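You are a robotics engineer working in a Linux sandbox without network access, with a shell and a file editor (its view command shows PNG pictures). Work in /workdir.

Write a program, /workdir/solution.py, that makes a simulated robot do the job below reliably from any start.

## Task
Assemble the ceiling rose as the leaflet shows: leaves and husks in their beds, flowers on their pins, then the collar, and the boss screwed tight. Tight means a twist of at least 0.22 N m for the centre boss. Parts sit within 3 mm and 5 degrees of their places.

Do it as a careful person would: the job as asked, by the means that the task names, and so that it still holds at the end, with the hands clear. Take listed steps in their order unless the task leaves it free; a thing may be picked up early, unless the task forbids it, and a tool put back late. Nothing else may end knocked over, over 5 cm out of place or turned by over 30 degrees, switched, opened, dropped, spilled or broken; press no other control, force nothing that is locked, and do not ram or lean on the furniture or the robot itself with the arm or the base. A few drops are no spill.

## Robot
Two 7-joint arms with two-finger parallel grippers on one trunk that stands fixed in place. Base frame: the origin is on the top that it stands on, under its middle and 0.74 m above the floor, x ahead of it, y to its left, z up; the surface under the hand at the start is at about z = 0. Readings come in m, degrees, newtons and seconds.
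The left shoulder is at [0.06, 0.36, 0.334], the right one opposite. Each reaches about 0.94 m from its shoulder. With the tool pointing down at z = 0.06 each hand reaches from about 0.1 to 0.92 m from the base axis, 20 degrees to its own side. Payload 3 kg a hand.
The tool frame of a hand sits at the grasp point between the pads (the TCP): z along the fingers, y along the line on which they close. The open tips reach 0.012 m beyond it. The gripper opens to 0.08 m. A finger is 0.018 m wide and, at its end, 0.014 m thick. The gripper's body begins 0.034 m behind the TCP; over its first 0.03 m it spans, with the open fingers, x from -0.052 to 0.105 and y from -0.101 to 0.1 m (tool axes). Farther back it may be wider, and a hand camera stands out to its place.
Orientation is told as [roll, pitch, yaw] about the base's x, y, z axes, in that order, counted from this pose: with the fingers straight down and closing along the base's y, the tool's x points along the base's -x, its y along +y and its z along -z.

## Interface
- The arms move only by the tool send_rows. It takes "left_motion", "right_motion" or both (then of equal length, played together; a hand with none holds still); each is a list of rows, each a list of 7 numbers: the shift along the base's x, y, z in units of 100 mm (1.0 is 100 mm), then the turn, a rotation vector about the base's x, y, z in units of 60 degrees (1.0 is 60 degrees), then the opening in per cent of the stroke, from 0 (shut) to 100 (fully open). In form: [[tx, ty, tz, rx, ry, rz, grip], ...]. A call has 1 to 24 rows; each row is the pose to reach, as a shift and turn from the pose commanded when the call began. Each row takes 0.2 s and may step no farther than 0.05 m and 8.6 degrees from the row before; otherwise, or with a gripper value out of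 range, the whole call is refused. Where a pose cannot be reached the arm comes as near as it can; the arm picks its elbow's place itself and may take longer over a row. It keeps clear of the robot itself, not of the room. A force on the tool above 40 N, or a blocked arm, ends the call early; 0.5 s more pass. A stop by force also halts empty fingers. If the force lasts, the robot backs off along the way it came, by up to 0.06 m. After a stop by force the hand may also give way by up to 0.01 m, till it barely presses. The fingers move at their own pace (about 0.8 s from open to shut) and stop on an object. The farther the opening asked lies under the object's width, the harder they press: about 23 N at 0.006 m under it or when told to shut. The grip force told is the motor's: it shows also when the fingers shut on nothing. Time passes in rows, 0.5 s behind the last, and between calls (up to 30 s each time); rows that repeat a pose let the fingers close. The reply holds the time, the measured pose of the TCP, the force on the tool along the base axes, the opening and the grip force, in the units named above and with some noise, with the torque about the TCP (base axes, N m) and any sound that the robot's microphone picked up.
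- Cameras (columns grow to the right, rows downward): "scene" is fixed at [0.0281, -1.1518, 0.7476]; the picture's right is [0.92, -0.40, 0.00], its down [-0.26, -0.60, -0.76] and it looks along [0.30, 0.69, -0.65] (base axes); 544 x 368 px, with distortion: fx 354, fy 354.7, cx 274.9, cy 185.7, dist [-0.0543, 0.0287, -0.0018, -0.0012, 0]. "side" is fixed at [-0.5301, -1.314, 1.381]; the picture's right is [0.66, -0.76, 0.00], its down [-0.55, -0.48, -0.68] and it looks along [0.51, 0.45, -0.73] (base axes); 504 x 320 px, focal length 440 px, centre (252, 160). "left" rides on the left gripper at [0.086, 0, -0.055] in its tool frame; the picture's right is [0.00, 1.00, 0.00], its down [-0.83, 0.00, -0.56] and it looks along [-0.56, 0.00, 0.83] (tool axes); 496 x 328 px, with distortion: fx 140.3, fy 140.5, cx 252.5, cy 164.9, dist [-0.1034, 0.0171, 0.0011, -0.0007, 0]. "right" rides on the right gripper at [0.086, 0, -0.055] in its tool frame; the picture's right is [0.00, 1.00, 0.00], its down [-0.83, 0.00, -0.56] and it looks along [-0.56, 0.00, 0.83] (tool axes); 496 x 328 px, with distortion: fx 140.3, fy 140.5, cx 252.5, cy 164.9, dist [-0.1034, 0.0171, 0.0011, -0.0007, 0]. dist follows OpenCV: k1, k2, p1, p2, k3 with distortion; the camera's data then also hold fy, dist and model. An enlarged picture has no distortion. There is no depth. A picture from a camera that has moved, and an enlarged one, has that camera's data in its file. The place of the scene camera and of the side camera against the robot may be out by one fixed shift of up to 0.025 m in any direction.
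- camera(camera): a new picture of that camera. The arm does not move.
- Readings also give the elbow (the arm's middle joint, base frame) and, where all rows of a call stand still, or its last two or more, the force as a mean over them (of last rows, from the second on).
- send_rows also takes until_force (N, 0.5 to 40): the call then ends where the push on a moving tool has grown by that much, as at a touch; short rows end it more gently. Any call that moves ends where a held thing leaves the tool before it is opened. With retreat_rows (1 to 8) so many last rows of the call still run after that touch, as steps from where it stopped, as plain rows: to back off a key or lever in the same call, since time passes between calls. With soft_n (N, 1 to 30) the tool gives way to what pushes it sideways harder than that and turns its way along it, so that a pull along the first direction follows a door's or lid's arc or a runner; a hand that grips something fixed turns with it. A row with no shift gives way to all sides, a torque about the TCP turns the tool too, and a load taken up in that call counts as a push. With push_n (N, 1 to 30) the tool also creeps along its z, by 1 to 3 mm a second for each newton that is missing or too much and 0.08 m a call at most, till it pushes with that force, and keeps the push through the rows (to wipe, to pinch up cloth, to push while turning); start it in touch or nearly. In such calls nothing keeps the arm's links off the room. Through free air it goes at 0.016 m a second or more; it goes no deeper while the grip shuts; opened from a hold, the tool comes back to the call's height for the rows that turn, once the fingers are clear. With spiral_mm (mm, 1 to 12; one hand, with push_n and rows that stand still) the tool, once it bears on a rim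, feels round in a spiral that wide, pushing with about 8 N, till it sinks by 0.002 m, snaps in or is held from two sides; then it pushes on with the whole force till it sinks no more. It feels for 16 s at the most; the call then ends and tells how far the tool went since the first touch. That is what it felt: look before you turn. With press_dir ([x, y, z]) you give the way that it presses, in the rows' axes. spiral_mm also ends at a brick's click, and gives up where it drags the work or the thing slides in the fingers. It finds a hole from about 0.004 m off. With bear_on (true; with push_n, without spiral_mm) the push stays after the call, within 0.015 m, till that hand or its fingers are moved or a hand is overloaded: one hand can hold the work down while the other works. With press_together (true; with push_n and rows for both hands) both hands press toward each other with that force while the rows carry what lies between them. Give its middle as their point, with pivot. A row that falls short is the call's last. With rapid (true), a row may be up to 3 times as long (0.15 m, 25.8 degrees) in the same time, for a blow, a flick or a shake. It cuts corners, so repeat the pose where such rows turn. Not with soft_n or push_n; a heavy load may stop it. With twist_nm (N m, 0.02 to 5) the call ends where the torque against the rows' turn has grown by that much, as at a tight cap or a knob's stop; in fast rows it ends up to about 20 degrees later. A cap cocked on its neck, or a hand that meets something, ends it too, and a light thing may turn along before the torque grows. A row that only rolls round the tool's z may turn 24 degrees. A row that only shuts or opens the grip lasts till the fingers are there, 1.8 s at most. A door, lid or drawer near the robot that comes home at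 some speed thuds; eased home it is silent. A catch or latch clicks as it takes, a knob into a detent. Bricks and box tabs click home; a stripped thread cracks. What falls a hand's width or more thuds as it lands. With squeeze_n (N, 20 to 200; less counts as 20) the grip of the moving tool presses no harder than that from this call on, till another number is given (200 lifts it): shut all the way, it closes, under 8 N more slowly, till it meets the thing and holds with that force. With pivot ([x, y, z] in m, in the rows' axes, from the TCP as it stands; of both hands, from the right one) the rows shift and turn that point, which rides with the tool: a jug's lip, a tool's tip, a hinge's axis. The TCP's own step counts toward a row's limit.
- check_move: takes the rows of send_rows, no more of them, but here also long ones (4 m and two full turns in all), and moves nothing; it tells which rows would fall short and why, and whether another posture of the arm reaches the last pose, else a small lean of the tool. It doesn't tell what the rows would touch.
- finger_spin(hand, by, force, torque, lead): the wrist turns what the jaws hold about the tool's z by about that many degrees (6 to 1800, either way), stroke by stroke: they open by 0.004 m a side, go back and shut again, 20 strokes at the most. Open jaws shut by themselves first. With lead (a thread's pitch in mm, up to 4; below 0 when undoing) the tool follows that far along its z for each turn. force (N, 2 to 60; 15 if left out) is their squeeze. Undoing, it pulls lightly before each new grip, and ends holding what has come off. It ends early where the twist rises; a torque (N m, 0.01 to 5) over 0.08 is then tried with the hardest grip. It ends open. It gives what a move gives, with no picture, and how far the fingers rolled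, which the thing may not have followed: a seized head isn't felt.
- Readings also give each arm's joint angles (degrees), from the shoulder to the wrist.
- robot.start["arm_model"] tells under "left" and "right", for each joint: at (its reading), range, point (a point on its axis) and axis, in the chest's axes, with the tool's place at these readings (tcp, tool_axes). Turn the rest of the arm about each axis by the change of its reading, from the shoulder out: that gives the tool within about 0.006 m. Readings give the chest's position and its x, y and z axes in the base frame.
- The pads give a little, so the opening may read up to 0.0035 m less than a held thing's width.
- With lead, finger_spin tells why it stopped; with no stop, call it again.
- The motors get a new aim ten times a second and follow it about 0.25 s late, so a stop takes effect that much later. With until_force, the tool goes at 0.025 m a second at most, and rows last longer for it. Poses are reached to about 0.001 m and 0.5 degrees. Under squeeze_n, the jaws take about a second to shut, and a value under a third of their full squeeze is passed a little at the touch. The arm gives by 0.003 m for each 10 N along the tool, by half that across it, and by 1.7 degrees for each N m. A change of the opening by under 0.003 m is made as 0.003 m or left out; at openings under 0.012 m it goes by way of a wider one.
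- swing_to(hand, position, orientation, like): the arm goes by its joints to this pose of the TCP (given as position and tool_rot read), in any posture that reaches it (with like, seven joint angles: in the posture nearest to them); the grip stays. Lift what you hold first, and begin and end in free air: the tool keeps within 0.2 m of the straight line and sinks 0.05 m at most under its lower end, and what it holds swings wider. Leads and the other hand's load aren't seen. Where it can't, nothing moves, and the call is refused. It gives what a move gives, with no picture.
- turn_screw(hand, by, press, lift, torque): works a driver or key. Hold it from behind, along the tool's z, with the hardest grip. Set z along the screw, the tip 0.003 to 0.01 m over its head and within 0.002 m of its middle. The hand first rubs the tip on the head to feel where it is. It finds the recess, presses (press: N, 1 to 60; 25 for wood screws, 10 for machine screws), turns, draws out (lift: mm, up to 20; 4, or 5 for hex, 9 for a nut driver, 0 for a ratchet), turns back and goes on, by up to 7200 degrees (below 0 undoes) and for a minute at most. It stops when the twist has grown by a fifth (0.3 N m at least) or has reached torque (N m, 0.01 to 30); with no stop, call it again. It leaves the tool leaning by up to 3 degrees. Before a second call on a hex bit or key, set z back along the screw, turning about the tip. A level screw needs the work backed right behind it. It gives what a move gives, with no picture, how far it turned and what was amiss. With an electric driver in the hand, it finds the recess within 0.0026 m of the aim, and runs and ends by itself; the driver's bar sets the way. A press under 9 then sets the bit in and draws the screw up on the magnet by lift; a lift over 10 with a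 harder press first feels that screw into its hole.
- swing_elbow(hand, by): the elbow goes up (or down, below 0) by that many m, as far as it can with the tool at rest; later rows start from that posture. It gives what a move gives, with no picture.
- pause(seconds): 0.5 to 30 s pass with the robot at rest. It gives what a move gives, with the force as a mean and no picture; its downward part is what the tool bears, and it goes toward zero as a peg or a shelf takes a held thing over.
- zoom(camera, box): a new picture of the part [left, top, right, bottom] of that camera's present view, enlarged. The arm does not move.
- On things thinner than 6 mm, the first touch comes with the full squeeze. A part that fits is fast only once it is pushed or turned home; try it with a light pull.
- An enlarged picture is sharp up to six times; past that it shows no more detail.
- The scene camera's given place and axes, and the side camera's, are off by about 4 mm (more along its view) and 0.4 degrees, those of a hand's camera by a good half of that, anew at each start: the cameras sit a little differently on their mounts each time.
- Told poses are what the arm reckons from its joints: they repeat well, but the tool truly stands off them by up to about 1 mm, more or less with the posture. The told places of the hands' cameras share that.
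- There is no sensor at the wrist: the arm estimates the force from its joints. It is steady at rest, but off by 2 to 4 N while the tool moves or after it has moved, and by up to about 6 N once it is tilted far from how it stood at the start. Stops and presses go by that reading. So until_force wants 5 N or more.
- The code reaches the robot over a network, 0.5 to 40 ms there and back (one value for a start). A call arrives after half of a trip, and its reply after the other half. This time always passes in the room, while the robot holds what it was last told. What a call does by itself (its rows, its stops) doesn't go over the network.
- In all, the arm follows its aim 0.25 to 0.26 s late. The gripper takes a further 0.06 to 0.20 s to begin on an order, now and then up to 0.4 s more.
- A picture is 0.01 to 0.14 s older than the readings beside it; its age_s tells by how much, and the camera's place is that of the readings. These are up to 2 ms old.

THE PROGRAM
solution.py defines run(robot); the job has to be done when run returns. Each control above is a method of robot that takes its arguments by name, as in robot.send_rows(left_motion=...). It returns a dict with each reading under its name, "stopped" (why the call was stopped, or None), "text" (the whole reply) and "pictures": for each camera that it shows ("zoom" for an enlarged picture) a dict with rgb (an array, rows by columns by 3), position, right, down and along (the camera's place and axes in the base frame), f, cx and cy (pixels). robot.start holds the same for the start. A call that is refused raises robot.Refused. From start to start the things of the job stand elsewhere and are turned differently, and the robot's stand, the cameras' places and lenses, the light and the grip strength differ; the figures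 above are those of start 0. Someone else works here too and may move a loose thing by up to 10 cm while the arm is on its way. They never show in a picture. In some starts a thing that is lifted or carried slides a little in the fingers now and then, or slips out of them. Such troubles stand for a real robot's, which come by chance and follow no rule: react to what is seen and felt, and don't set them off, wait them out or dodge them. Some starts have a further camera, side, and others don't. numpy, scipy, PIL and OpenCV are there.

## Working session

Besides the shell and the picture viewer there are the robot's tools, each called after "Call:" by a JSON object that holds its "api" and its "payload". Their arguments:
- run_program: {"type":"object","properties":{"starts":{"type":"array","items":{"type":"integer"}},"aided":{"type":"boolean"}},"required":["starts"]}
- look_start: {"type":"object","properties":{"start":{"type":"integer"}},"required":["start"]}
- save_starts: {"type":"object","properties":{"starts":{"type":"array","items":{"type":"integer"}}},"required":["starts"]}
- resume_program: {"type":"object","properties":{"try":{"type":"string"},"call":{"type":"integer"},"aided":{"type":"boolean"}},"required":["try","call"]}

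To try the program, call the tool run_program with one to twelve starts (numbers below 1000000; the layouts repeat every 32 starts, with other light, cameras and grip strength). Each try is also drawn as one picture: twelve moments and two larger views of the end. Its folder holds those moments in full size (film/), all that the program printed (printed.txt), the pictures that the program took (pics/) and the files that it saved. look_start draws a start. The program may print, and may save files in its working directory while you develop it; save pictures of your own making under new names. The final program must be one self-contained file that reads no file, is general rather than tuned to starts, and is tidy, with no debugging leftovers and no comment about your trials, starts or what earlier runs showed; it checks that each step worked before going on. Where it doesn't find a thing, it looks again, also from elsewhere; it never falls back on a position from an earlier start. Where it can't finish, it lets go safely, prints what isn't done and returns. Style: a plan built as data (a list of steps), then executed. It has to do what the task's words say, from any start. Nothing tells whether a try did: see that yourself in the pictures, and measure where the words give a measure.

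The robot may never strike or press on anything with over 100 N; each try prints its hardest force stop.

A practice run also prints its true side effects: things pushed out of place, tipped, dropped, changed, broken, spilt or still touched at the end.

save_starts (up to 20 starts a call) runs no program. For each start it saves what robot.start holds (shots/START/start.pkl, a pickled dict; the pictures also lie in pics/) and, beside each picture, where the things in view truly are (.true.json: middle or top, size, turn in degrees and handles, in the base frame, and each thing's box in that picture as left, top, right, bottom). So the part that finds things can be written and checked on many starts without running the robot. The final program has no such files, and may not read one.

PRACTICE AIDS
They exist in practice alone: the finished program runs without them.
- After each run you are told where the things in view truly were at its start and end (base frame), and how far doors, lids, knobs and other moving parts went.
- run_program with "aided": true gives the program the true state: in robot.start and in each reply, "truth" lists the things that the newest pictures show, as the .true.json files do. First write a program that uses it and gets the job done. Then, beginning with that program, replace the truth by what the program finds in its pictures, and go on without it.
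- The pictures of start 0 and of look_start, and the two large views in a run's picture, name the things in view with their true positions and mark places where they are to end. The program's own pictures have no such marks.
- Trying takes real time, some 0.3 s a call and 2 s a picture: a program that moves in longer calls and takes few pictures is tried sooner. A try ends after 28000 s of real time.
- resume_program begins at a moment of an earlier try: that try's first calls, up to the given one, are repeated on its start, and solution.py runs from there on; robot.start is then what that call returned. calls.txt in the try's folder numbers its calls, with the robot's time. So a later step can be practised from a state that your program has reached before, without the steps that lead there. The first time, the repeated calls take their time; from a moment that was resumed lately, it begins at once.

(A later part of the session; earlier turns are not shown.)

```bash
cd /workdir && cat > solution.py <<'E'
import numpy as np, pickle
from scipy.spatial.transform import Rotation as Rot
R0=np.diag([-1.,1,-1])
def run(robot):
    st=robot.start
    print(st.get('truth'))
    pos=np.array(st['right_position']); R=Rot.from_euler('xyz',st['right_tool_rot'],degrees=True)
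    def go(p,r,grip=100):
        nonlocal pos,R
        p=np.array(p,float); d=p-pos; rv=(r*R.inv()).as_rotvec(degrees=True)
        n=int(max(np.ceil(np.linalg.norm(d)/0.04),np.ceil(np.linalg.norm(rv)/8),1))
        rows=[list(d*10*k/n)+list(rv/60*k/n)+[grip] for k in range(1,n+1)]
        rep=robot.send_rows(right_motion=rows)
        pos=p;R=r
        print(rep['text'], list(rep['pictures']))
        return rep
    z=robot.zoom(camera='right',box=[190,120,390,250]); print(z['text'], {k:(v if k!='rgb' else v.shape) for k,v in z['pictures']['zoom'].items()})
    go([0.40,-0.42,0.30],Rot.from_euler('xyz',[0,-20,0],degrees=True))
    robot.camera(camera='right')
    z=robot.zoom(camera='right',box=[150,60,350,200])
    for b in ([170,70,255,135],[245,70,330,135],[160,120,255,190],[245,120,340,190]):
        z=robot.zoom(camera='right',box=b); print({k:(v if k!='rgb' else v.shape) for k,v in z['pictures']['zoom'].items()})
    go([0.43,-0.403,0.25],Rot.from_euler('xyz',[0,25,0],degrees=True))
    robot.camera(camera='right')
    z=robot.zoom(camera='right',box=[160,50,345,235]); print({k:(v if k!='rgb' else v.shape) for k,v in z['pictures']['zoom'].items()})
    go([0.43,-0.75,0.25],Rot.from_euler('xyz',[0,25,0],degrees=True))
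    r=robot.camera(camera='right'); print(r.get('truth'))
    z=robot.zoom(camera='right',box=[100,0,400,200]); print({k:(v if k!='rgb' else v.shape) for k,v in z['pictures']['zoom'].items()})
    print(z.get('truth'))
E
```

```text
(no output)
```

Call:
{"api": "run_program", "payload": {"starts": [0], "aided": true}}

```text
start 0: the program ran to its end; ended at 5 s after 14 calls; force stops 0; side effects: none; picture: runs/003_start0/film.png
truly, at the start (base frame, m): rose backplate middle [0.334, -0.403, 0.041], turned -178.0 degrees; long plaster leaf middle [0.287, -0.2, 0.01], turned -4.0 degrees; small plaster husk middle [0.365, -0.605, 0.011], turned 48.0 degrees; plaster flower middle [0.463, -0.687, 0.008], turned 164.0 degrees; long plaster leaf middle [0.329, -0.1, 0.01], turned 51.0 degrees; small plaster husk middle [0.677, -0.727, 0.011], turned -123.0 degrees; plaster flower middle [0.288, -0.608, 0.008], turned -71.0 degrees; long plaster leaf middle [0.217, -0.032, 0.01], turned 78.0 degrees; small plaster husk middle [0.402, -0.888, 0.011], turned 85.0 degrees; plaster flower middle [0.074, -0.509, 0.008], turned 170.0 degrees; long plaster leaf middle [0.445, -0.205, 0.01], turned 1.0 degrees; small plaster husk middle [0.482, -0.612, 0.011], turned -138.0 degrees; plaster flower middle [0.16, -0.746, 0.008], turned 97.0 degrees; long plaster leaf middle [0.497, -0.111, 0.01], turned 2.0 degrees; small plaster husk middle [0.413, -0.741, 0.011], turned 89.0 degrees; plaster flower middle [0.32, -0.803, 0.008], turned 12.0 degrees
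truly, at the end (base frame, m): rose backplate middle [0.334, -0.403, 0.041], turned -178.0 degrees; long plaster leaf middle [0.287, -0.2, 0.01], turned -4.0 degrees; small plaster husk middle [0.365, -0.605, 0.011], turned 48.0 degrees; plaster flower middle [0.463, -0.687, 0.008], turned 164.0 degrees; long plaster leaf middle [0.329, -0.1, 0.01], turned 51.0 degrees; small plaster husk middle [0.677, -0.727, 0.011], turned -123.0 degrees; plaster flower middle [0.288, -0.608, 0.008], turned -71.0 degrees; long plaster leaf middle [0.217, -0.032, 0.01], turned 78.0 degrees; small plaster husk middle [0.402, -0.888, 0.011], turned 85.0 degrees; plaster flower middle [0.074, -0.509, 0.008], turned 170.0 degrees; long plaster leaf middle [0.445, -0.205, 0.01], turned 1.0 degrees; small plaster husk middle [0.482, -0.612, 0.011], turned -138.0 degrees; plaster flower middle [0.16, -0.746, 0.008], turned 97.0 degrees; long plaster leaf middle [0.497, -0.111, 0.01], turned 2.0 degrees; small plaster husk middle [0.413, -0.741, 0.011], turned 89.0 degrees; plaster flower middle [0.32, -0.803, 0.008], turned 12.0 degrees
 -8.000e-04,  1.597e-01]), 'along': array([ 0.1597,  0.0022, -0.9872]), 'f': 193.2, 'cx': 250.8, 'cy': 269.8, 'age_s': 0.028, 'rgb': (324, 496, 3)}
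[{'name': 'rose backplate', 'centre': [0.334, -0.403, 0.041], 'size': [0.312, 0.312, 0.082], 'yaw': -178.0, 'tilt': 0, 'foot_top_z': [0.0, 0.083]}, {'name': 'long plaster leaf', 'centre': [0.287, -0.2, 0.01], 'size': [0.106, 0.038, 0.019], 'yaw': -4.0, 'tilt': 0, 'foot_top_z': [0.0, 0.019]}, {'name': 'small plaster husk', 'centre': [0.365, -0.605, 0.011], 'size': [0.038, 0.019, 0.022], 'yaw': 48.0, 'tilt': 0, 'foot_top_z': [0.0, 0.022]}, {'name': 'plaster flower', 'centre': [0.463, -0.687, 0.008], 'size': [0.033, 0.033, 0.015], 'yaw': 164.0, 'tilt': 0, 'foot_top_z': [0.0, 0.015]}, {'name': 'long plaster leaf', 'centre': [0.329, -0.1, 0.01], 'size': [0.106, 0.038, 0.019], 'yaw': 51.0, 'tilt': 0, 'foot_top_z': [0.0, 0.019]}, {'name': 'small plaster husk', 'centre': [0.677, -0.727, 0.011], 'size': [0.038, 0.019, 0.022], 'yaw': -123.0, 'tilt': 0, 'foot_top_z': [0.0, 0.022]}, {'name': 'plaster flower', 'centre': [0.288, -0.608, 0.008], 'size': [0.033, 0.033, 0.015], 'yaw': -71.0, 'tilt': 0, 'foot_top_z': [0.0, 0.015]}, {'name': 'long plaster leaf', 'centre': [0.217, -0.032, 0.01], 'size': [0.106, 0.038, 0.019], 'yaw': 78.0, 'tilt': 0, 'foot_top_z': [0.0, 0.019]}, {'name': 'small plaster husk', 'centre': [0.402, -0.888, 0.011], 'size': [0.038, 0.019, 0.022], 'yaw': 85.0, 'tilt': 0, 'foot_top_z': [0.0, 0.022]}, {'name': 'plaster flower', 'centre': [0.074, -0.509, 0.008], 'size': [0.033, 0.033, 0.015], 'yaw': 170.0, 'tilt': 0, 'foot_top_z': [0.0, 0.015]}, {'name': 'long plaster leaf', 'centre': [0.445, -0.205, 0.01], 'size': [0.106, 0.038, 0.019], 'yaw': 1.0, 'tilt': 0, 'foot_top_z': [0.0, 0.019]}, {'name': 'small plaster husk', 'centre': [0.482, -0.612, 0.011], 'size': [0.038, 0.019, 0.022], 'yaw': -138.0, 'tilt': 0, 'foot_top_z': [0.0, 0.022]}, {'name': 'plaster flower', 'centre':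 [0.16, -0.746, 0.008], 'size': [0.033, 0.033, 0.015], 'yaw': 97.0, 'tilt': 0, 'foot_top_z': [0.0, 0.015]}, {'name': 'long plaster leaf', 'centre': [0.497, -0.111, 0.01], 'size': [0.106, 0.038, 0.019], 'yaw': 2.0, 'tilt': 0, 'foot_top_z': [0.0, 0.019]}, {'name': 'small plaster husk', 'centre': [0.413, -0.741, 0.011], 'size': [0.038, 0.019, 0.022], 'yaw': 89.0, 'tilt': 0, 'foot_top_z': [0.0, 0.022]}, {'name': 'plaster flower', 'centre': [0.32, -0.803, 0.008], 'size': [0.033, 0.033, 0.015], 'yaw': 12.0, 'tilt': 0, 'foot_top_z': [0.0, 0.015]}]
```

```bash
cd /workdir && ls -R runs/003_start0; cat runs/003_start0/calls.txt | cut -c1-200; grep -v "^\[{'name" runs/003_start0/printed.txt | cut -c1-400
```

```text
runs/003_start0:
calls.txt
film
film.png
pics
printed.txt
solution.py

runs/003_start0/film:
00_0s.png
01_0s.png
02_0s.png
03_5s.png
04_5s.png
05_5s.png
06_5s.png
07_5s.png
08_5s.png
09_5s.png
10_5s.png
11_5s.png

runs/003_start0/pics:
000_left.json
000_left.png
000_right.json
000_right.png
000_scene.json
000_scene.png
000_side.json
000_side.png
001_zoom.json
001_zoom.png
003_right.json
003_right.png
004_zoom.json
004_zoom.png
005_zoom.json
005_zoom.png
006_zoom.json
006_zoom.png
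007_zoom.json
007_zoom.png
008_zoom.json
008_zoom.png
010_right.json
010_right.png
011_zoom.json
011_zoom.png
014_right.json
014_right.png
015_zoom.json
015_zoom.png
1 0.1 s zoom
2 1.2 s send_rows
3 1.2 s camera
4 1.2 s zoom
5 1.2 s zoom
6 1.2 s zoom
7 1.2 s zoom
8 1.2 s zoom
9 2.9 s send_rows
10 2.9 s camera
11 2.9 s zoom
12 5.4 s send_rows
13 5.4 s camera
14 5.4 s zoom
2.19 times; it has an f, cx and cy of its own {'position': array([ 0.3863, -0.4927,  0.3967]), 'right': array([9.e-04, 1.e+00, 1.e-04]), 'down': array([ 8.270e-01, -8.000e-04,  5.622e-01]), 'along': array([ 5.622e-01, -4.000e-04, -8.270e-01]), 'f': 307.9, 'cx': 147.3, 'cy': 110.9, 'age_s': 0.043, 'rgb': (324, 496, 3)}
time_s: 1.2
left_position: [0.6142, -0.0309, 0.2869]
left_tool_rot: [0.1, 0.0, 0.0]
left_force: [-1.2, -0.7, -0.6]
left_torque: [0.0, -0.14, -0.05]
left_finger_gap: 0.08
left_gripper_force: 0.0
left_joint angles: [31.2, 25.1, 4.8, 90.6, -2.3, 64.5, 36.6]
left_elbow: [0.235, 0.2461, 0.585]
right_position: [0.3999, -0.4198, 0.3001]
right_tool_rot: [0.0, -20.1, 0.2]
right_force: [-0.7, -2.2, 1.1]
right_torque: [0.21, -0.12, 0.1]
right_finger_gap: 0.08
right_gripper_force: 0.0
right_joint angles: [-12.3, -46.4, 1.7, 170.3, 8.4, 36.6, -17.0]
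right_elbow: [-0.1079, -0.3208, 0.6121]
right joints allow a turn about the tool's z of: [170.0, -240.0]
chest position: [0.0001, -0.0, 0.3341]
chest axes: [[1.0, 0.0, 0.0], [0.0, 1.0, 0.0], [0.0, 0.0, 1.0]] []
{'position': array([ 0.3008, -0.4205,  0.3227]), 'right': array([-3.8e-03,  1.0e+00, -2.0e-04]), 'down': array([0.5839, 0.0025, 0.8119]), 'along': array([ 0.8119,  0.003 , -0.5839]), 'f': 618.2, 'cx': 440.2, 'cy': 456.5, 'age_s': 0.045, 'rgb': (324, 496, 3)}
{'position': array([ 0.3008, -0.4205,  0.3227]), 'right': array([-3.8e-03,  1.0e+00, -1.0e-04]), 'down': array([0.5841, 0.0024, 0.8118]), 'along': array([ 0.8118,  0.0031, -0.5841]), 'f': 619.8, 'cx': 78.5, 'cy': 456.8, 'age_s': 0.055, 'rgb': (324, 496, 3)}
{'position': array([ 0.3008, -0.4205,  0.3227]), 'right': array([-3.8e-03,  1.0e+00, -1.0e-04]), 'down': array([0.5841, 0.0024, 0.8118]), 'along': array([ 0.8118,  0.0031, -0.5841]), 'f': 616.5, 'cx': 457.3, 'cy': 208.9, 'age_s': 0.055, 'rgb': (324, 496, 3)}
{'position': array([ 0.3008, -0.4205,  0.3227]), 'right': array([-0.0038,  1.    , -0.    ]), 'down': array([0.5842, 0.0023, 0.8117]), 'along': array([ 0.8117,  0.0031, -0.5842]), 'f': 618.2, 'cx': 60.9, 'cy': 208.9, 'age_s': 0.032, 'rgb': (324, 496, 3)}
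time_s: 2.9
left_position: [0.6144, -0.0308, 0.287]
left_tool_rot: [0.0, 0.0, 0.0]
left_force: [-1.0, -0.1, -0.8]
left_torque: [-0.01, -0.15, -0.06]
left_finger_gap: 0.08
left_gripper_force: 0.2
left_joint angles: [31.2, 25.1, 4.8, 90.6, -2.3, 64.5, 36.6]
left_elbow: [0.235, 0.2461, 0.585]
right_position: [0.4306, -0.4034, 0.2506]
right_tool_rot: [0.0, 25.1, 0.0]
right_force: [-3.6, -2.0, 0.8]
right_torque: [0.22, -0.29, -0.11]
right_finger_gap: 0.08
right_gripper_force: 0.0
right_joint angles: [-15.3, -8.9, 9.6, 138.8, -1.1, 74.9, -5.6]
right_elbow: [0.094, -0.355, 0.659]
right joints allow a turn about the tool's z of: [120.0, -200.0]
chest position: [0.0001, -0.0, 0.3341]
chest axes: [[1.0, 0.0, 0.0], [0.0, 1.0, 0.0], [0.0, 0.0, 1.0]] []
{'position': array([ 0.3761, -0.4035,  0.3371]), 'right': array([-1.e-04,  1.e+00,  7.e-04]), 'down': array([ 0.9873, -0.    ,  0.1586]), 'along': array([ 1.586e-01,  7.000e-04, -9.874e-01]), 'f': 221.8, 'cx': 247.3, 'cy': 205.3, 'age_s': 0.056, 'rgb': (324, 496, 3)}
time_s: 5.4
left_position: [0.6145, -0.0311, 0.2869]
left_tool_rot: [0.0, 0.0, 0.0]
left_force: [-0.9, 0.0, -0.8]
left_torque: [-0.03, -0.11, -0.02]
left_finger_gap: 0.08
left_gripper_force: 0.0
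left_joint angles: [31.2, 25.1, 4.8, 90.5, -2.3, 64.5, 36.6]
left_elbow: [0.235, 0.2461, 0.585]
right_position: [0.4297, -0.7504, 0.2504]
right_tool_rot: [0.1, 25.0, 0.0]
right_force: [-2.1, -1.4, 0.3]
right_torque: [0.07, -0.15, -0.13]
right_finger_gap: 0.08
right_gripper_force: 0.1
right_joint angles: [-32.5, 14.2, -9.3, 110.9, -14.5, 74.7, -35.5]
right_elbow: [0.185, -0.455, 0.6202]
right joints allow a turn about the tool's z of: [160.0, -180.0]
chest position: [0.0001, -0.0001, 0.3341]
chest axes: [[1.0, -0.0001, 0.0], [0.0001, 1.0, 0.0], [0.0, 0.0, 1.0]] []
{'position': array([ 0.3751, -0.7505,  0.3367]), 'right': array([5.0e-04, 1.0e+00, 2.4e-03]), 'down': array([ 9.872e-01, -8.000e-04,  1.597e-01]), 'along': array([ 0.1597,  0.0022, -0.9872]), 'f': 193.2, 'cx': 250.8, 'cy': 269.8, 'age_s': 0.028, 'rgb': (324, 496, 3)}
```

View /workdir/runs/003_start0/film.png

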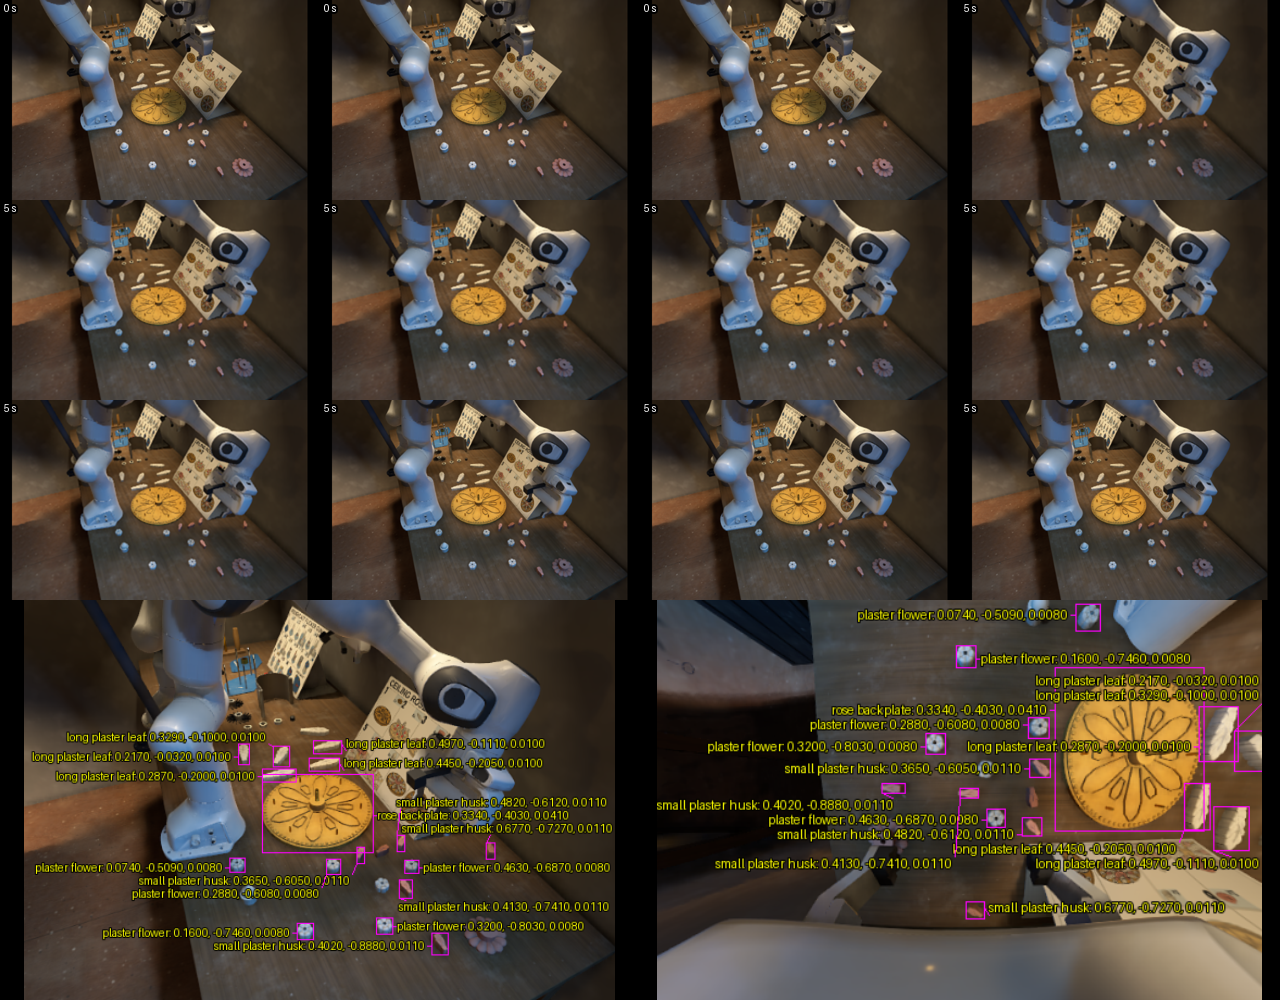

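```bash
cd /workdir && cat > dev/mont.py <<'E'
import sys,cv2,numpy as np
# usage: mont.py out cols scale rot files...
out,cols,scale,rot=sys.argv[1],int(sys.argv[2]),float(sys.argv[3]),int(sys.argv[4])
ims=[]
for f in sys.argv[5:]:
    im=cv2.imread(f)
    if rot: im=im[::-1,::-1].copy()
    im=cv2.resize(im,None,fx=scale,fy=scale,interpolation=cv2.INTER_CUBIC if scale>1 else cv2.INTER_AREA)
    cv2.putText(im,f.split('/')[-1][:-4],(3,14),0,0.45,(0,255,0),1)
    ims.append(im)
H=max(i.shape[0] for i in ims);W=max(i.shape[1] for i in ims)
ims=[np.pad(i,((0,H-i.shape[0]),(0,W-i.shape[1]),(0,0))) for i in ims]
while len(ims)%cols: ims.append(np.zeros_like(ims[0]))
cv2.imwrite(out,np.vstack([np.hstack(ims[i:i+cols]) for i in range(0,len(ims),cols)]))
E
P=runs/003_start0/pics; python3 dev/mont.py view/a.png 2 1.5 1 $P/008_zoom.png $P/007_zoom.png $P/006_zoom.png $P/005_zoom.png;  python3 dev/mont.py view/b.png 2 1.5 0 $P/003_right.png $P/010_right.png $P/011_zoom.png $P/015_zoom.png
```

```text
(no output)
```

View /workdir/view/a.png

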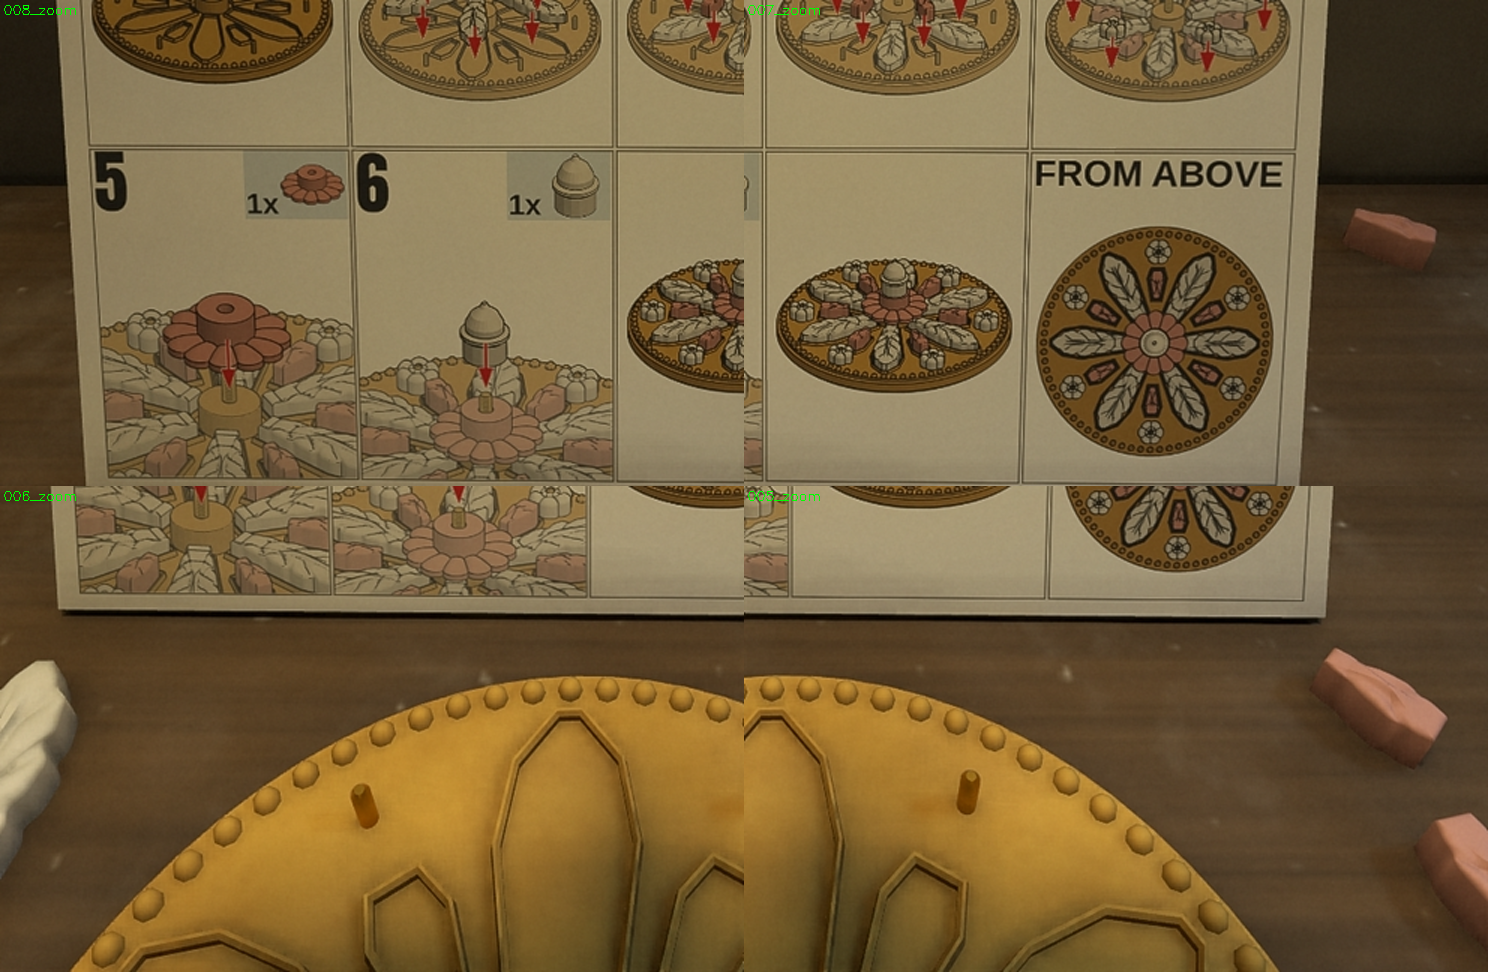

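View /workdir/view/b.png

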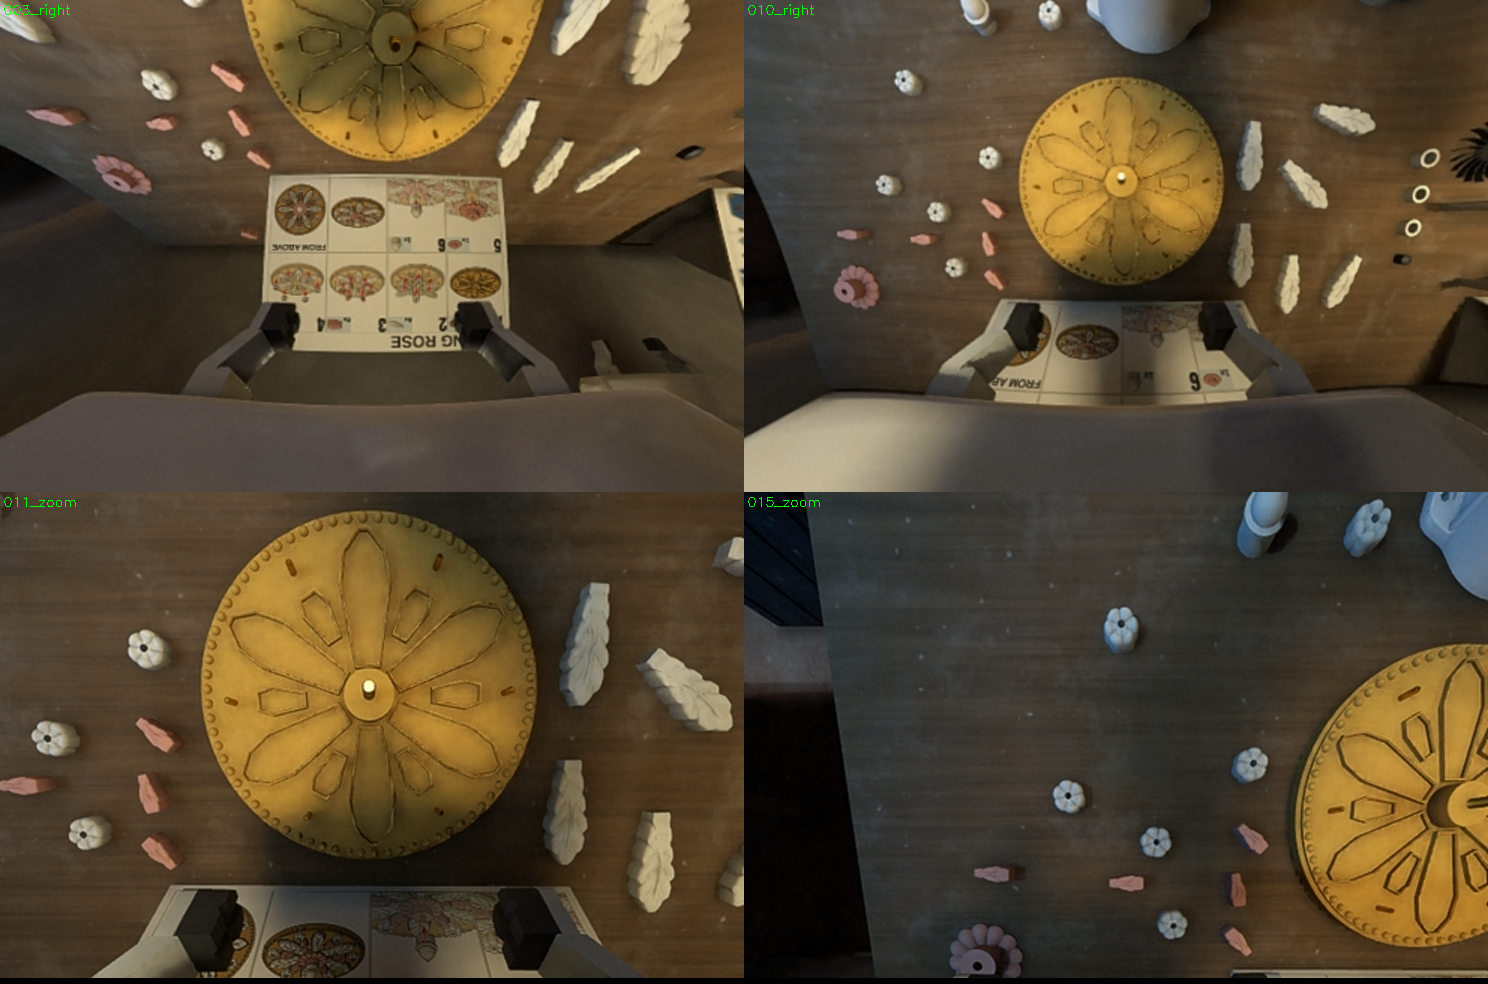

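```bash
cd /workdir && cat > dev/layout.py <<'E'
import json,glob,numpy as np,cv2,collections
im=np.full((900,1400,3),255,np.uint8)
def px(x,y): return (int(700-y*1000),int(450-x*1000))
col={'leaf':(0,160,0),'husk':(0,0,255),'ower':(255,0,0)}
for s in range(32):
    th={}
    for f in glob.glob(f'shots/{s}/pics/*.true.json'):
        for t in json.load(open(f))['things']:
            th[(t['name'],tuple(t.get('centre',t.get('top'))))]=t
    p=np.array([t for t in th.values() if 'backplate' in t['name']][0]['centre'][:2])
    out=[]
    for t in th.values():
        c=np.array(t['centre'][:2]); dl=np.linalg.norm(c-[0.06,0.36]); dr=np.linalg.norm(c-[0.06,-0.36])
        if 'backplate' in t['name']: hd=f'{s} plate L{dl:.2f} R{dr:.2f}'; continue
        cv2.circle(im,px(*(c-p)),4,col[t['name'][-4:]],-1)
        if min(dl,dr)<0.27 or min(dl,dr)>0.7: out.append(f"{t['name'][-4:]} L{dl:.2f} R{dr:.2f}")
    for sy in (0.36,-0.36): cv2.circle(im,px(*(np.array([0.06,sy])-p)),3,(0,0,0),1)
    print(hd,out)
cv2.circle(im,px(0,0),156,(0,180,220),2)
for k in np.arange(-.6,.61,.1):
    cv2.line(im,px(k,-.7),px(k,.7),(220,220,220));cv2.line(im,px(-.45,k),px(.45,k),(220,220,220))
cv2.imwrite('view/a.png',cv2.resize(im,None,fx=.7,fy=.7,interpolation=cv2.INTER_AREA))
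E
python3 dev/layout.py
```

```text
0 plate L0.81 R0.28 ['husk L1.25 R0.72', 'ower L0.87 R0.15']
1 plate L0.81 R0.28 ['husk L0.89 R0.17']
2 plate L0.31 R0.62 ['leaf L0.15 R0.83', 'leaf L0.25 R0.86', 'ower L0.52 R0.25', 'ower L0.58 R0.18']
3 plate L0.41 R0.49 ['leaf L0.19 R0.75', 'husk L0.61 R0.18', 'ower L0.60 R0.13', 'leaf L0.19 R0.86', 'husk L0.54 R0.22', 'ower L0.68 R0.12']
4 plate L0.75 R0.29 ['leaf L0.53 R0.19', 'ower L0.92 R0.26']
5 plate L0.32 R0.55 ['leaf L0.21 R0.74', 'ower L0.55 R0.25', 'leaf L0.22 R0.81', 'leaf L0.23 R0.87', 'leaf L0.18 R0.89', 'husk L0.62 R0.24', 'husk L0.51 R0.23']
6 plate L0.51 R0.34 ['husk L0.88 R0.27', 'ower L0.71 R0.12', 'leaf L0.17 R0.62', 'ower L0.78 R0.19', 'husk L0.75 R0.26']
7 plate L0.75 R0.27 ['ower L0.93 R0.27']
8 plate L0.34 R0.62 ['leaf L0.16 R0.82', 'ower L0.57 R0.27', 'leaf L0.26 R0.94']
9 plate L0.39 R0.54 ['leaf L0.20 R0.69', 'leaf L0.26 R0.81', 'leaf L0.26 R0.92', 'husk L0.68 R0.27', 'ower L0.58 R0.15']
10 plate L0.81 R0.27 ['leaf L0.54 R0.21']
11 plate L0.82 R0.27 []
12 plate L0.33 R0.62 ['leaf L0.18 R0.78', 'husk L0.58 R0.23', 'leaf L0.26 R0.89', 'ower L0.50 R0.25']
13 plate L0.40 R0.53 ['husk L0.56 R0.27', 'husk L0.56 R0.20', 'ower L0.72 R0.21', 'leaf L0.16 R0.60', 'leaf L0.27 R0.88', 'husk L0.63 R0.15']
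14 plate L0.81 R0.27 ['ower L0.86 R0.16', 'leaf L0.51 R0.21']
15 plate L0.29 R0.60 ['leaf L0.16 R0.83', 'husk L0.66 R0.25', 'ower L0.53 R0.20', 'ower L0.52 R0.26', 'husk L0.72 R0.24']
16 plate L0.64 R0.29 ['ower L0.84 R0.25', 'husk L0.91 R0.21', 'ower L0.89 R0.17']
17 plate L0.40 R0.53 ['leaf L0.23 R0.71', 'husk L0.77 R0.19', 'leaf L0.22 R0.77', 'leaf L0.27 R0.91']
18 plate L0.64 R0.27 ['leaf L0.26 R0.54', 'ower L0.82 R0.23']
19 plate L0.47 R0.44 ['leaf L0.23 R0.56', 'husk L0.71 R0.20', 'ower L0.88 R0.25', 'leaf L0.22 R0.69', 'husk L0.80 R0.24', 'ower L0.62 R0.18']
20 plate L0.33 R0.61 ['leaf L0.26 R0.94', 'ower L0.25 R0.47']
21 plate L0.38 R0.51 ['leaf L0.25 R0.68', 'leaf L0.16 R0.72', 'husk L0.60 R0.27', 'leaf L0.24 R0.87', 'husk L0.75 R0.21', 'ower L0.78 R0.12', 'ower L0.56 R0.19']
22 plate L0.55 R0.39 ['husk L0.77 R0.15', 'leaf L0.23 R0.69', 'husk L0.93 R0.27', 'husk L0.73 R0.24', 'ower L0.81 R0.25']
23 plate L0.48 R0.45 ['leaf L0.18 R0.81', 'husk L0.53 R0.20', 'leaf L0.19 R0.58', 'husk L0.52 R0.23', 'ower L0.82 R0.12', 'leaf L0.22 R0.69', 'husk L0.87 R0.25', 'husk L0.72 R0.19']
24 plate L0.38 R0.54 ['leaf L0.27 R0.72', 'husk L0.58 R0.27', 'leaf L0.27 R0.79', 'husk L0.50 R0.27', 'leaf L0.21 R0.83', 'husk L0.54 R0.18', 'ower L0.73 R0.11']
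25 plate L0.39 R0.51 ['leaf L0.20 R0.67', 'leaf L0.18 R0.76', 'ower L0.59 R0.27', 'leaf L0.26 R0.90', 'husk L0.53 R0.20']
26 plate L0.52 R0.42 ['husk L0.84 R0.14', 'leaf L0.17 R0.74', 'husk L0.78 R0.21', 'husk L0.86 R0.23']
27 plate L0.48 R0.45 ['leaf L0.23 R0.50', 'ower L0.60 R0.22', 'leaf L0.19 R0.63', 'husk L0.68 R0.20', 'ower L0.83 R0.17', 'husk L0.74 R0.17', 'ower L0.76 R0.23']
28 plate L0.55 R0.36 ['ower L0.60 R0.13', 'leaf L0.24 R0.50', 'leaf L0.16 R0.65', 'husk L0.72 R0.19', 'ower L0.84 R0.16']
29 plate L0.62 R0.27 ['husk L0.81 R0.24', 'leaf L0.27 R0.52', 'husk L0.89 R0.24', 'ower L0.80 R0.16', 'ower L0.82 R0.11']
30 plate L0.39 R0.54 ['leaf L0.16 R0.68', 'husk L0.58 R0.24', 'leaf L0.26 R0.81', 'husk L0.70 R0.15', 'ower L0.79 R0.23']
31 plate L0.34 R0.59 ['ower L0.67 R0.22', 'leaf L0.18 R0.87']
```

View /workdir/view/a.png

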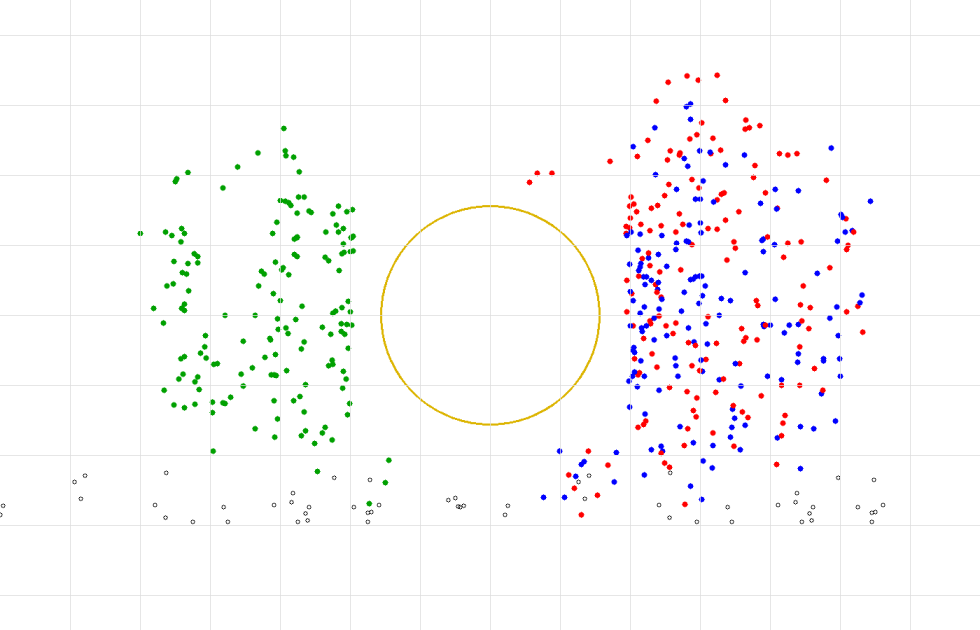

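Call:
{"api": "save_starts", "payload": {"starts": [32,33,34,64,65,1000,1001,500002]}}

```text
shots/32: start.pkl, pics/000_scene.true.json, pics/000_right.true.json, pics/000_left.true.json, pics/000_side.true.json
shots/33: start.pkl, pics/000_scene.true.json, pics/000_right.true.json, pics/000_left.true.json, pics/000_side.true.json
shots/34: start.pkl, pics/000_scene.true.json, pics/000_right.true.json, pics/000_left.true.json, pics/000_side.true.json
shots/64: start.pkl, pics/000_scene.true.json, pics/000_right.true.json, pics/000_left.true.json, pics/000_side.true.json
shots/65: start.pkl, pics/000_scene.true.json, pics/000_right.true.json, pics/000_left.true.json, pics/000_side.true.json
shots/1000: start.pkl, pics/000_scene.true.json, pics/000_right.true.json, pics/000_left.true.json, pics/000_side.true.json
shots/1001: start.pkl, pics/000_scene.true.json, pics/000_right.true.json, pics/000_left.true.json, pics/000_side.true.json
shots/500002: start.pkl, pics/000_scene.true.json, pics/000_right.true.json, pics/000_left.true.json, pics/000_side.true.json
```

```bash
cd /workdir && cat > dev/l2.py <<'E'
import json,glob,numpy as np,pickle
def things(s):
    th={}
    for f in glob.glob(f'shots/{s}/pics/*.true.json'):
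        for t in json.load(open(f))['things']:
            th[(t['name'],tuple(t.get('centre',t.get('top'))))]=t
    return list(th.values())
if __name__=='__main__':
  for s in (0,32,64,1,33,65,2,34,500002,8,1000,9,1001):
    d=pickle.load(open(f'shots/{s}/start.pkl','rb'))
    print(s,[(t['centre'],t['yaw']) for t in things(s)[:3]],d['pictures']['scene']['position'],list(d['pictures']),d['pictures']['right']['f'],d['pictures']['right']['cx'],d['right_position'])
  for s in range(32):
    T=things(s);p=np.array(T[0]['centre'])
    for t in T[1:]:
        r=np.array(t['centre'])-p
        if r[0]>0.15 and abs(r[1])<0.22: print(s,t['name'],r.round(3),t['yaw'],p)
        c=np.array(t['centre'][:2])
        for sy in (.36,-.36):
            if np.linalg.norm(c-[.06,sy])<0.145: print(s,'near',t['name'],(c-[.06,sy]).round(3),t['yaw'])
E
python3 dev/l2.py
```

```text
0 [([0.334, -0.403, 0.041], -178.0), ([0.287, -0.2, 0.01], -4.0), ([0.365, -0.605, 0.011], 48.0)] [ 0.0281 -1.1518  0.7476] ['scene', 'right', 'left', 'side'] 140.3 252.5 [0.4719, -0.4928, 0.3413]
32 [([0.334, -0.403, 0.041], -178.0), ([0.287, -0.2, 0.01], -4.0), ([0.365, -0.605, 0.011], 48.0)] [ 0.5849 -1.1588  0.7351] ['scene', 'right', 'left', 'side'] 140.3 252.5 [0.0685, -0.7798, 0.2839]
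64 [([0.334, -0.403, 0.041], -178.0), ([0.287, -0.2, 0.01], -4.0), ([0.365, -0.605, 0.011], 48.0)] [ 0.4618 -1.2211  0.6977] ['scene', 'right', 'left', 'side'] 140.3 252.5 [0.1928, -0.7581, 0.2562]
1 [([0.333, -0.406, 0.041], -89.0), ([0.209, -0.009, 0.01], -63.0), ([0.086, -0.526, 0.011], 42.0)] [-0.0944 -1.4635  0.9185] ['scene', 'right', 'left', 'side'] 140.3 252.5 [0.0686, -0.7793, 0.343]
33 [([0.334, -0.406, 0.041], -89.0), ([0.209, -0.009, 0.01], -63.0), ([0.086, -0.526, 0.011], 42.0)] [ 0.6059 -1.0645  0.8841] ['scene', 'right', 'left', 'side'] 140.3 252.5 [0.0682, -0.7794, 0.3152]
65 [([0.334, -0.406, 0.041], -89.0), ([0.209, -0.009, 0.01], -63.0), ([0.086, -0.526, 0.011], 42.0)] [ 0.2504 -1.2832  0.669 ] ['scene', 'right', 'left', 'side'] 140.3 252.5 [0.069, -0.7797, 0.3153]
2 [([0.331, 0.201, 0.041], -90.0), ([0.166, 0.465, 0.01], -125.0), ([0.496, -0.123, 0.011], -50.0)] [0.49   0.9407 1.2524] ['scene', 'right', 'left', 'side'] 140.3 252.5 [0.552, 0.0355, 0.3137]
34 [([0.331, 0.201, 0.041], -90.0), ([0.166, 0.465, 0.01], -125.0), ([0.496, -0.123, 0.011], -50.0)] [ 0.5577 -0.8665  0.9568] ['scene', 'right', 'left', 'side'] 140.3 252.5 [0.6211, 0.0378, 0.3356]
500002 [([0.331, 0.201, 0.041], -90.0), ([0.166, 0.465, 0.01], -125.0), ([0.496, -0.123, 0.011], -50.0)] [ 0.2842 -0.6569  0.6938] ['scene', 'right', 'left', 'side'] 140.3 252.5 [0.5758, 0.0226, 0.3042]
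8 [([0.355, 0.185, 0.041], -90.0), ([0.183, 0.455, 0.01], 133.0), ([0.536, -0.113, 0.011], -19.0)] [ 0.3412 -0.5842  0.8601] ['scene', 'right', 'left', 'side'] 140.3 252.5 [0.4844, 0.0245, 0.3552]
1000 [([0.355, 0.185, 0.041], -90.0), ([0.183, 0.455, 0.01], 133.0), ([0.536, -0.113, 0.011], -19.0)] [ 0.4035 -0.6696  0.7436] ['scene', 'right', 'left', 'side'] 140.3 252.5 [0.6193, -0.0107, 0.314]
9 [([0.343, 0.096, 0.041], -91.0), ([0.252, 0.302, 0.01], 166.0), ([0.516, -0.234, 0.011], 2.0)] [ 0.4757 -0.9876  0.9145] ['scene', 'right', 'left', 'side'] 140.3 252.5 [0.5832, -0.1524, 0.2886]
1001 [([0.343, 0.096, 0.041], -91.0), ([0.252, 0.302, 0.01], 166.0), ([0.516, -0.234, 0.011], 2.0)] [ 0.5263 -0.6824  1.2204] ['scene', 'right', 'left', 'side'] 140.3 252.5 [0.5609, -0.1826, 0.2838]
1 small plaster husk [ 0.226 -0.21  -0.03 ] -12.0 [ 0.333 -0.406  0.041]
3 near plaster flower [0.027 0.125] -78.0
3 plaster flower [ 0.241 -0.204 -0.033] -110.0 [0.331 0.051 0.041]
3 small plaster husk [ 0.159 -0.205 -0.03 ] 107.0 [0.331 0.051 0.041]
3 near plaster flower [0.114 0.047] 71.0
6 near plaster flower [0.118 0.016] -10.0
6 small plaster husk [ 0.203 -0.088 -0.03 ] -73.0 [ 0.285 -0.103  0.041]
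10 small plaster husk [ 0.169 -0.201 -0.03 ] -96.0 [ 0.321 -0.41   0.041]
15 long plaster leaf [ 0.151  0.197 -0.031] -2.0 [0.295 0.188 0.041]
18 small plaster husk [ 0.19  -0.056 -0.03 ] 98.0 [ 0.298 -0.234  0.041]
18 long plaster leaf [ 0.156  0.217 -0.031] 11.0 [ 0.298 -0.234  0.041]
18 small plaster husk [ 0.219 -0.171 -0.03 ] 18.0 [ 0.298 -0.234  0.041]
21 near plaster flower [ 0.103 -0.055] -17.0
23 near plaster flower [ 0.076 -0.098] 139.0
24 near plaster flower [ 0.112 -0.001] -95.0
26 near small plaster husk [ 0.082 -0.114] 168.0
28 near plaster flower [0.041 0.119] -91.0
29 small plaster husk [ 0.156 -0.199 -0.03 ] -172.0 [ 0.289 -0.219  0.041]
29 near plaster flower [ 0.042 -0.103] 87.0
29 small plaster husk [ 0.203 -0.067 -0.03 ] 59.0 [ 0.289 -0.219  0.041]
```

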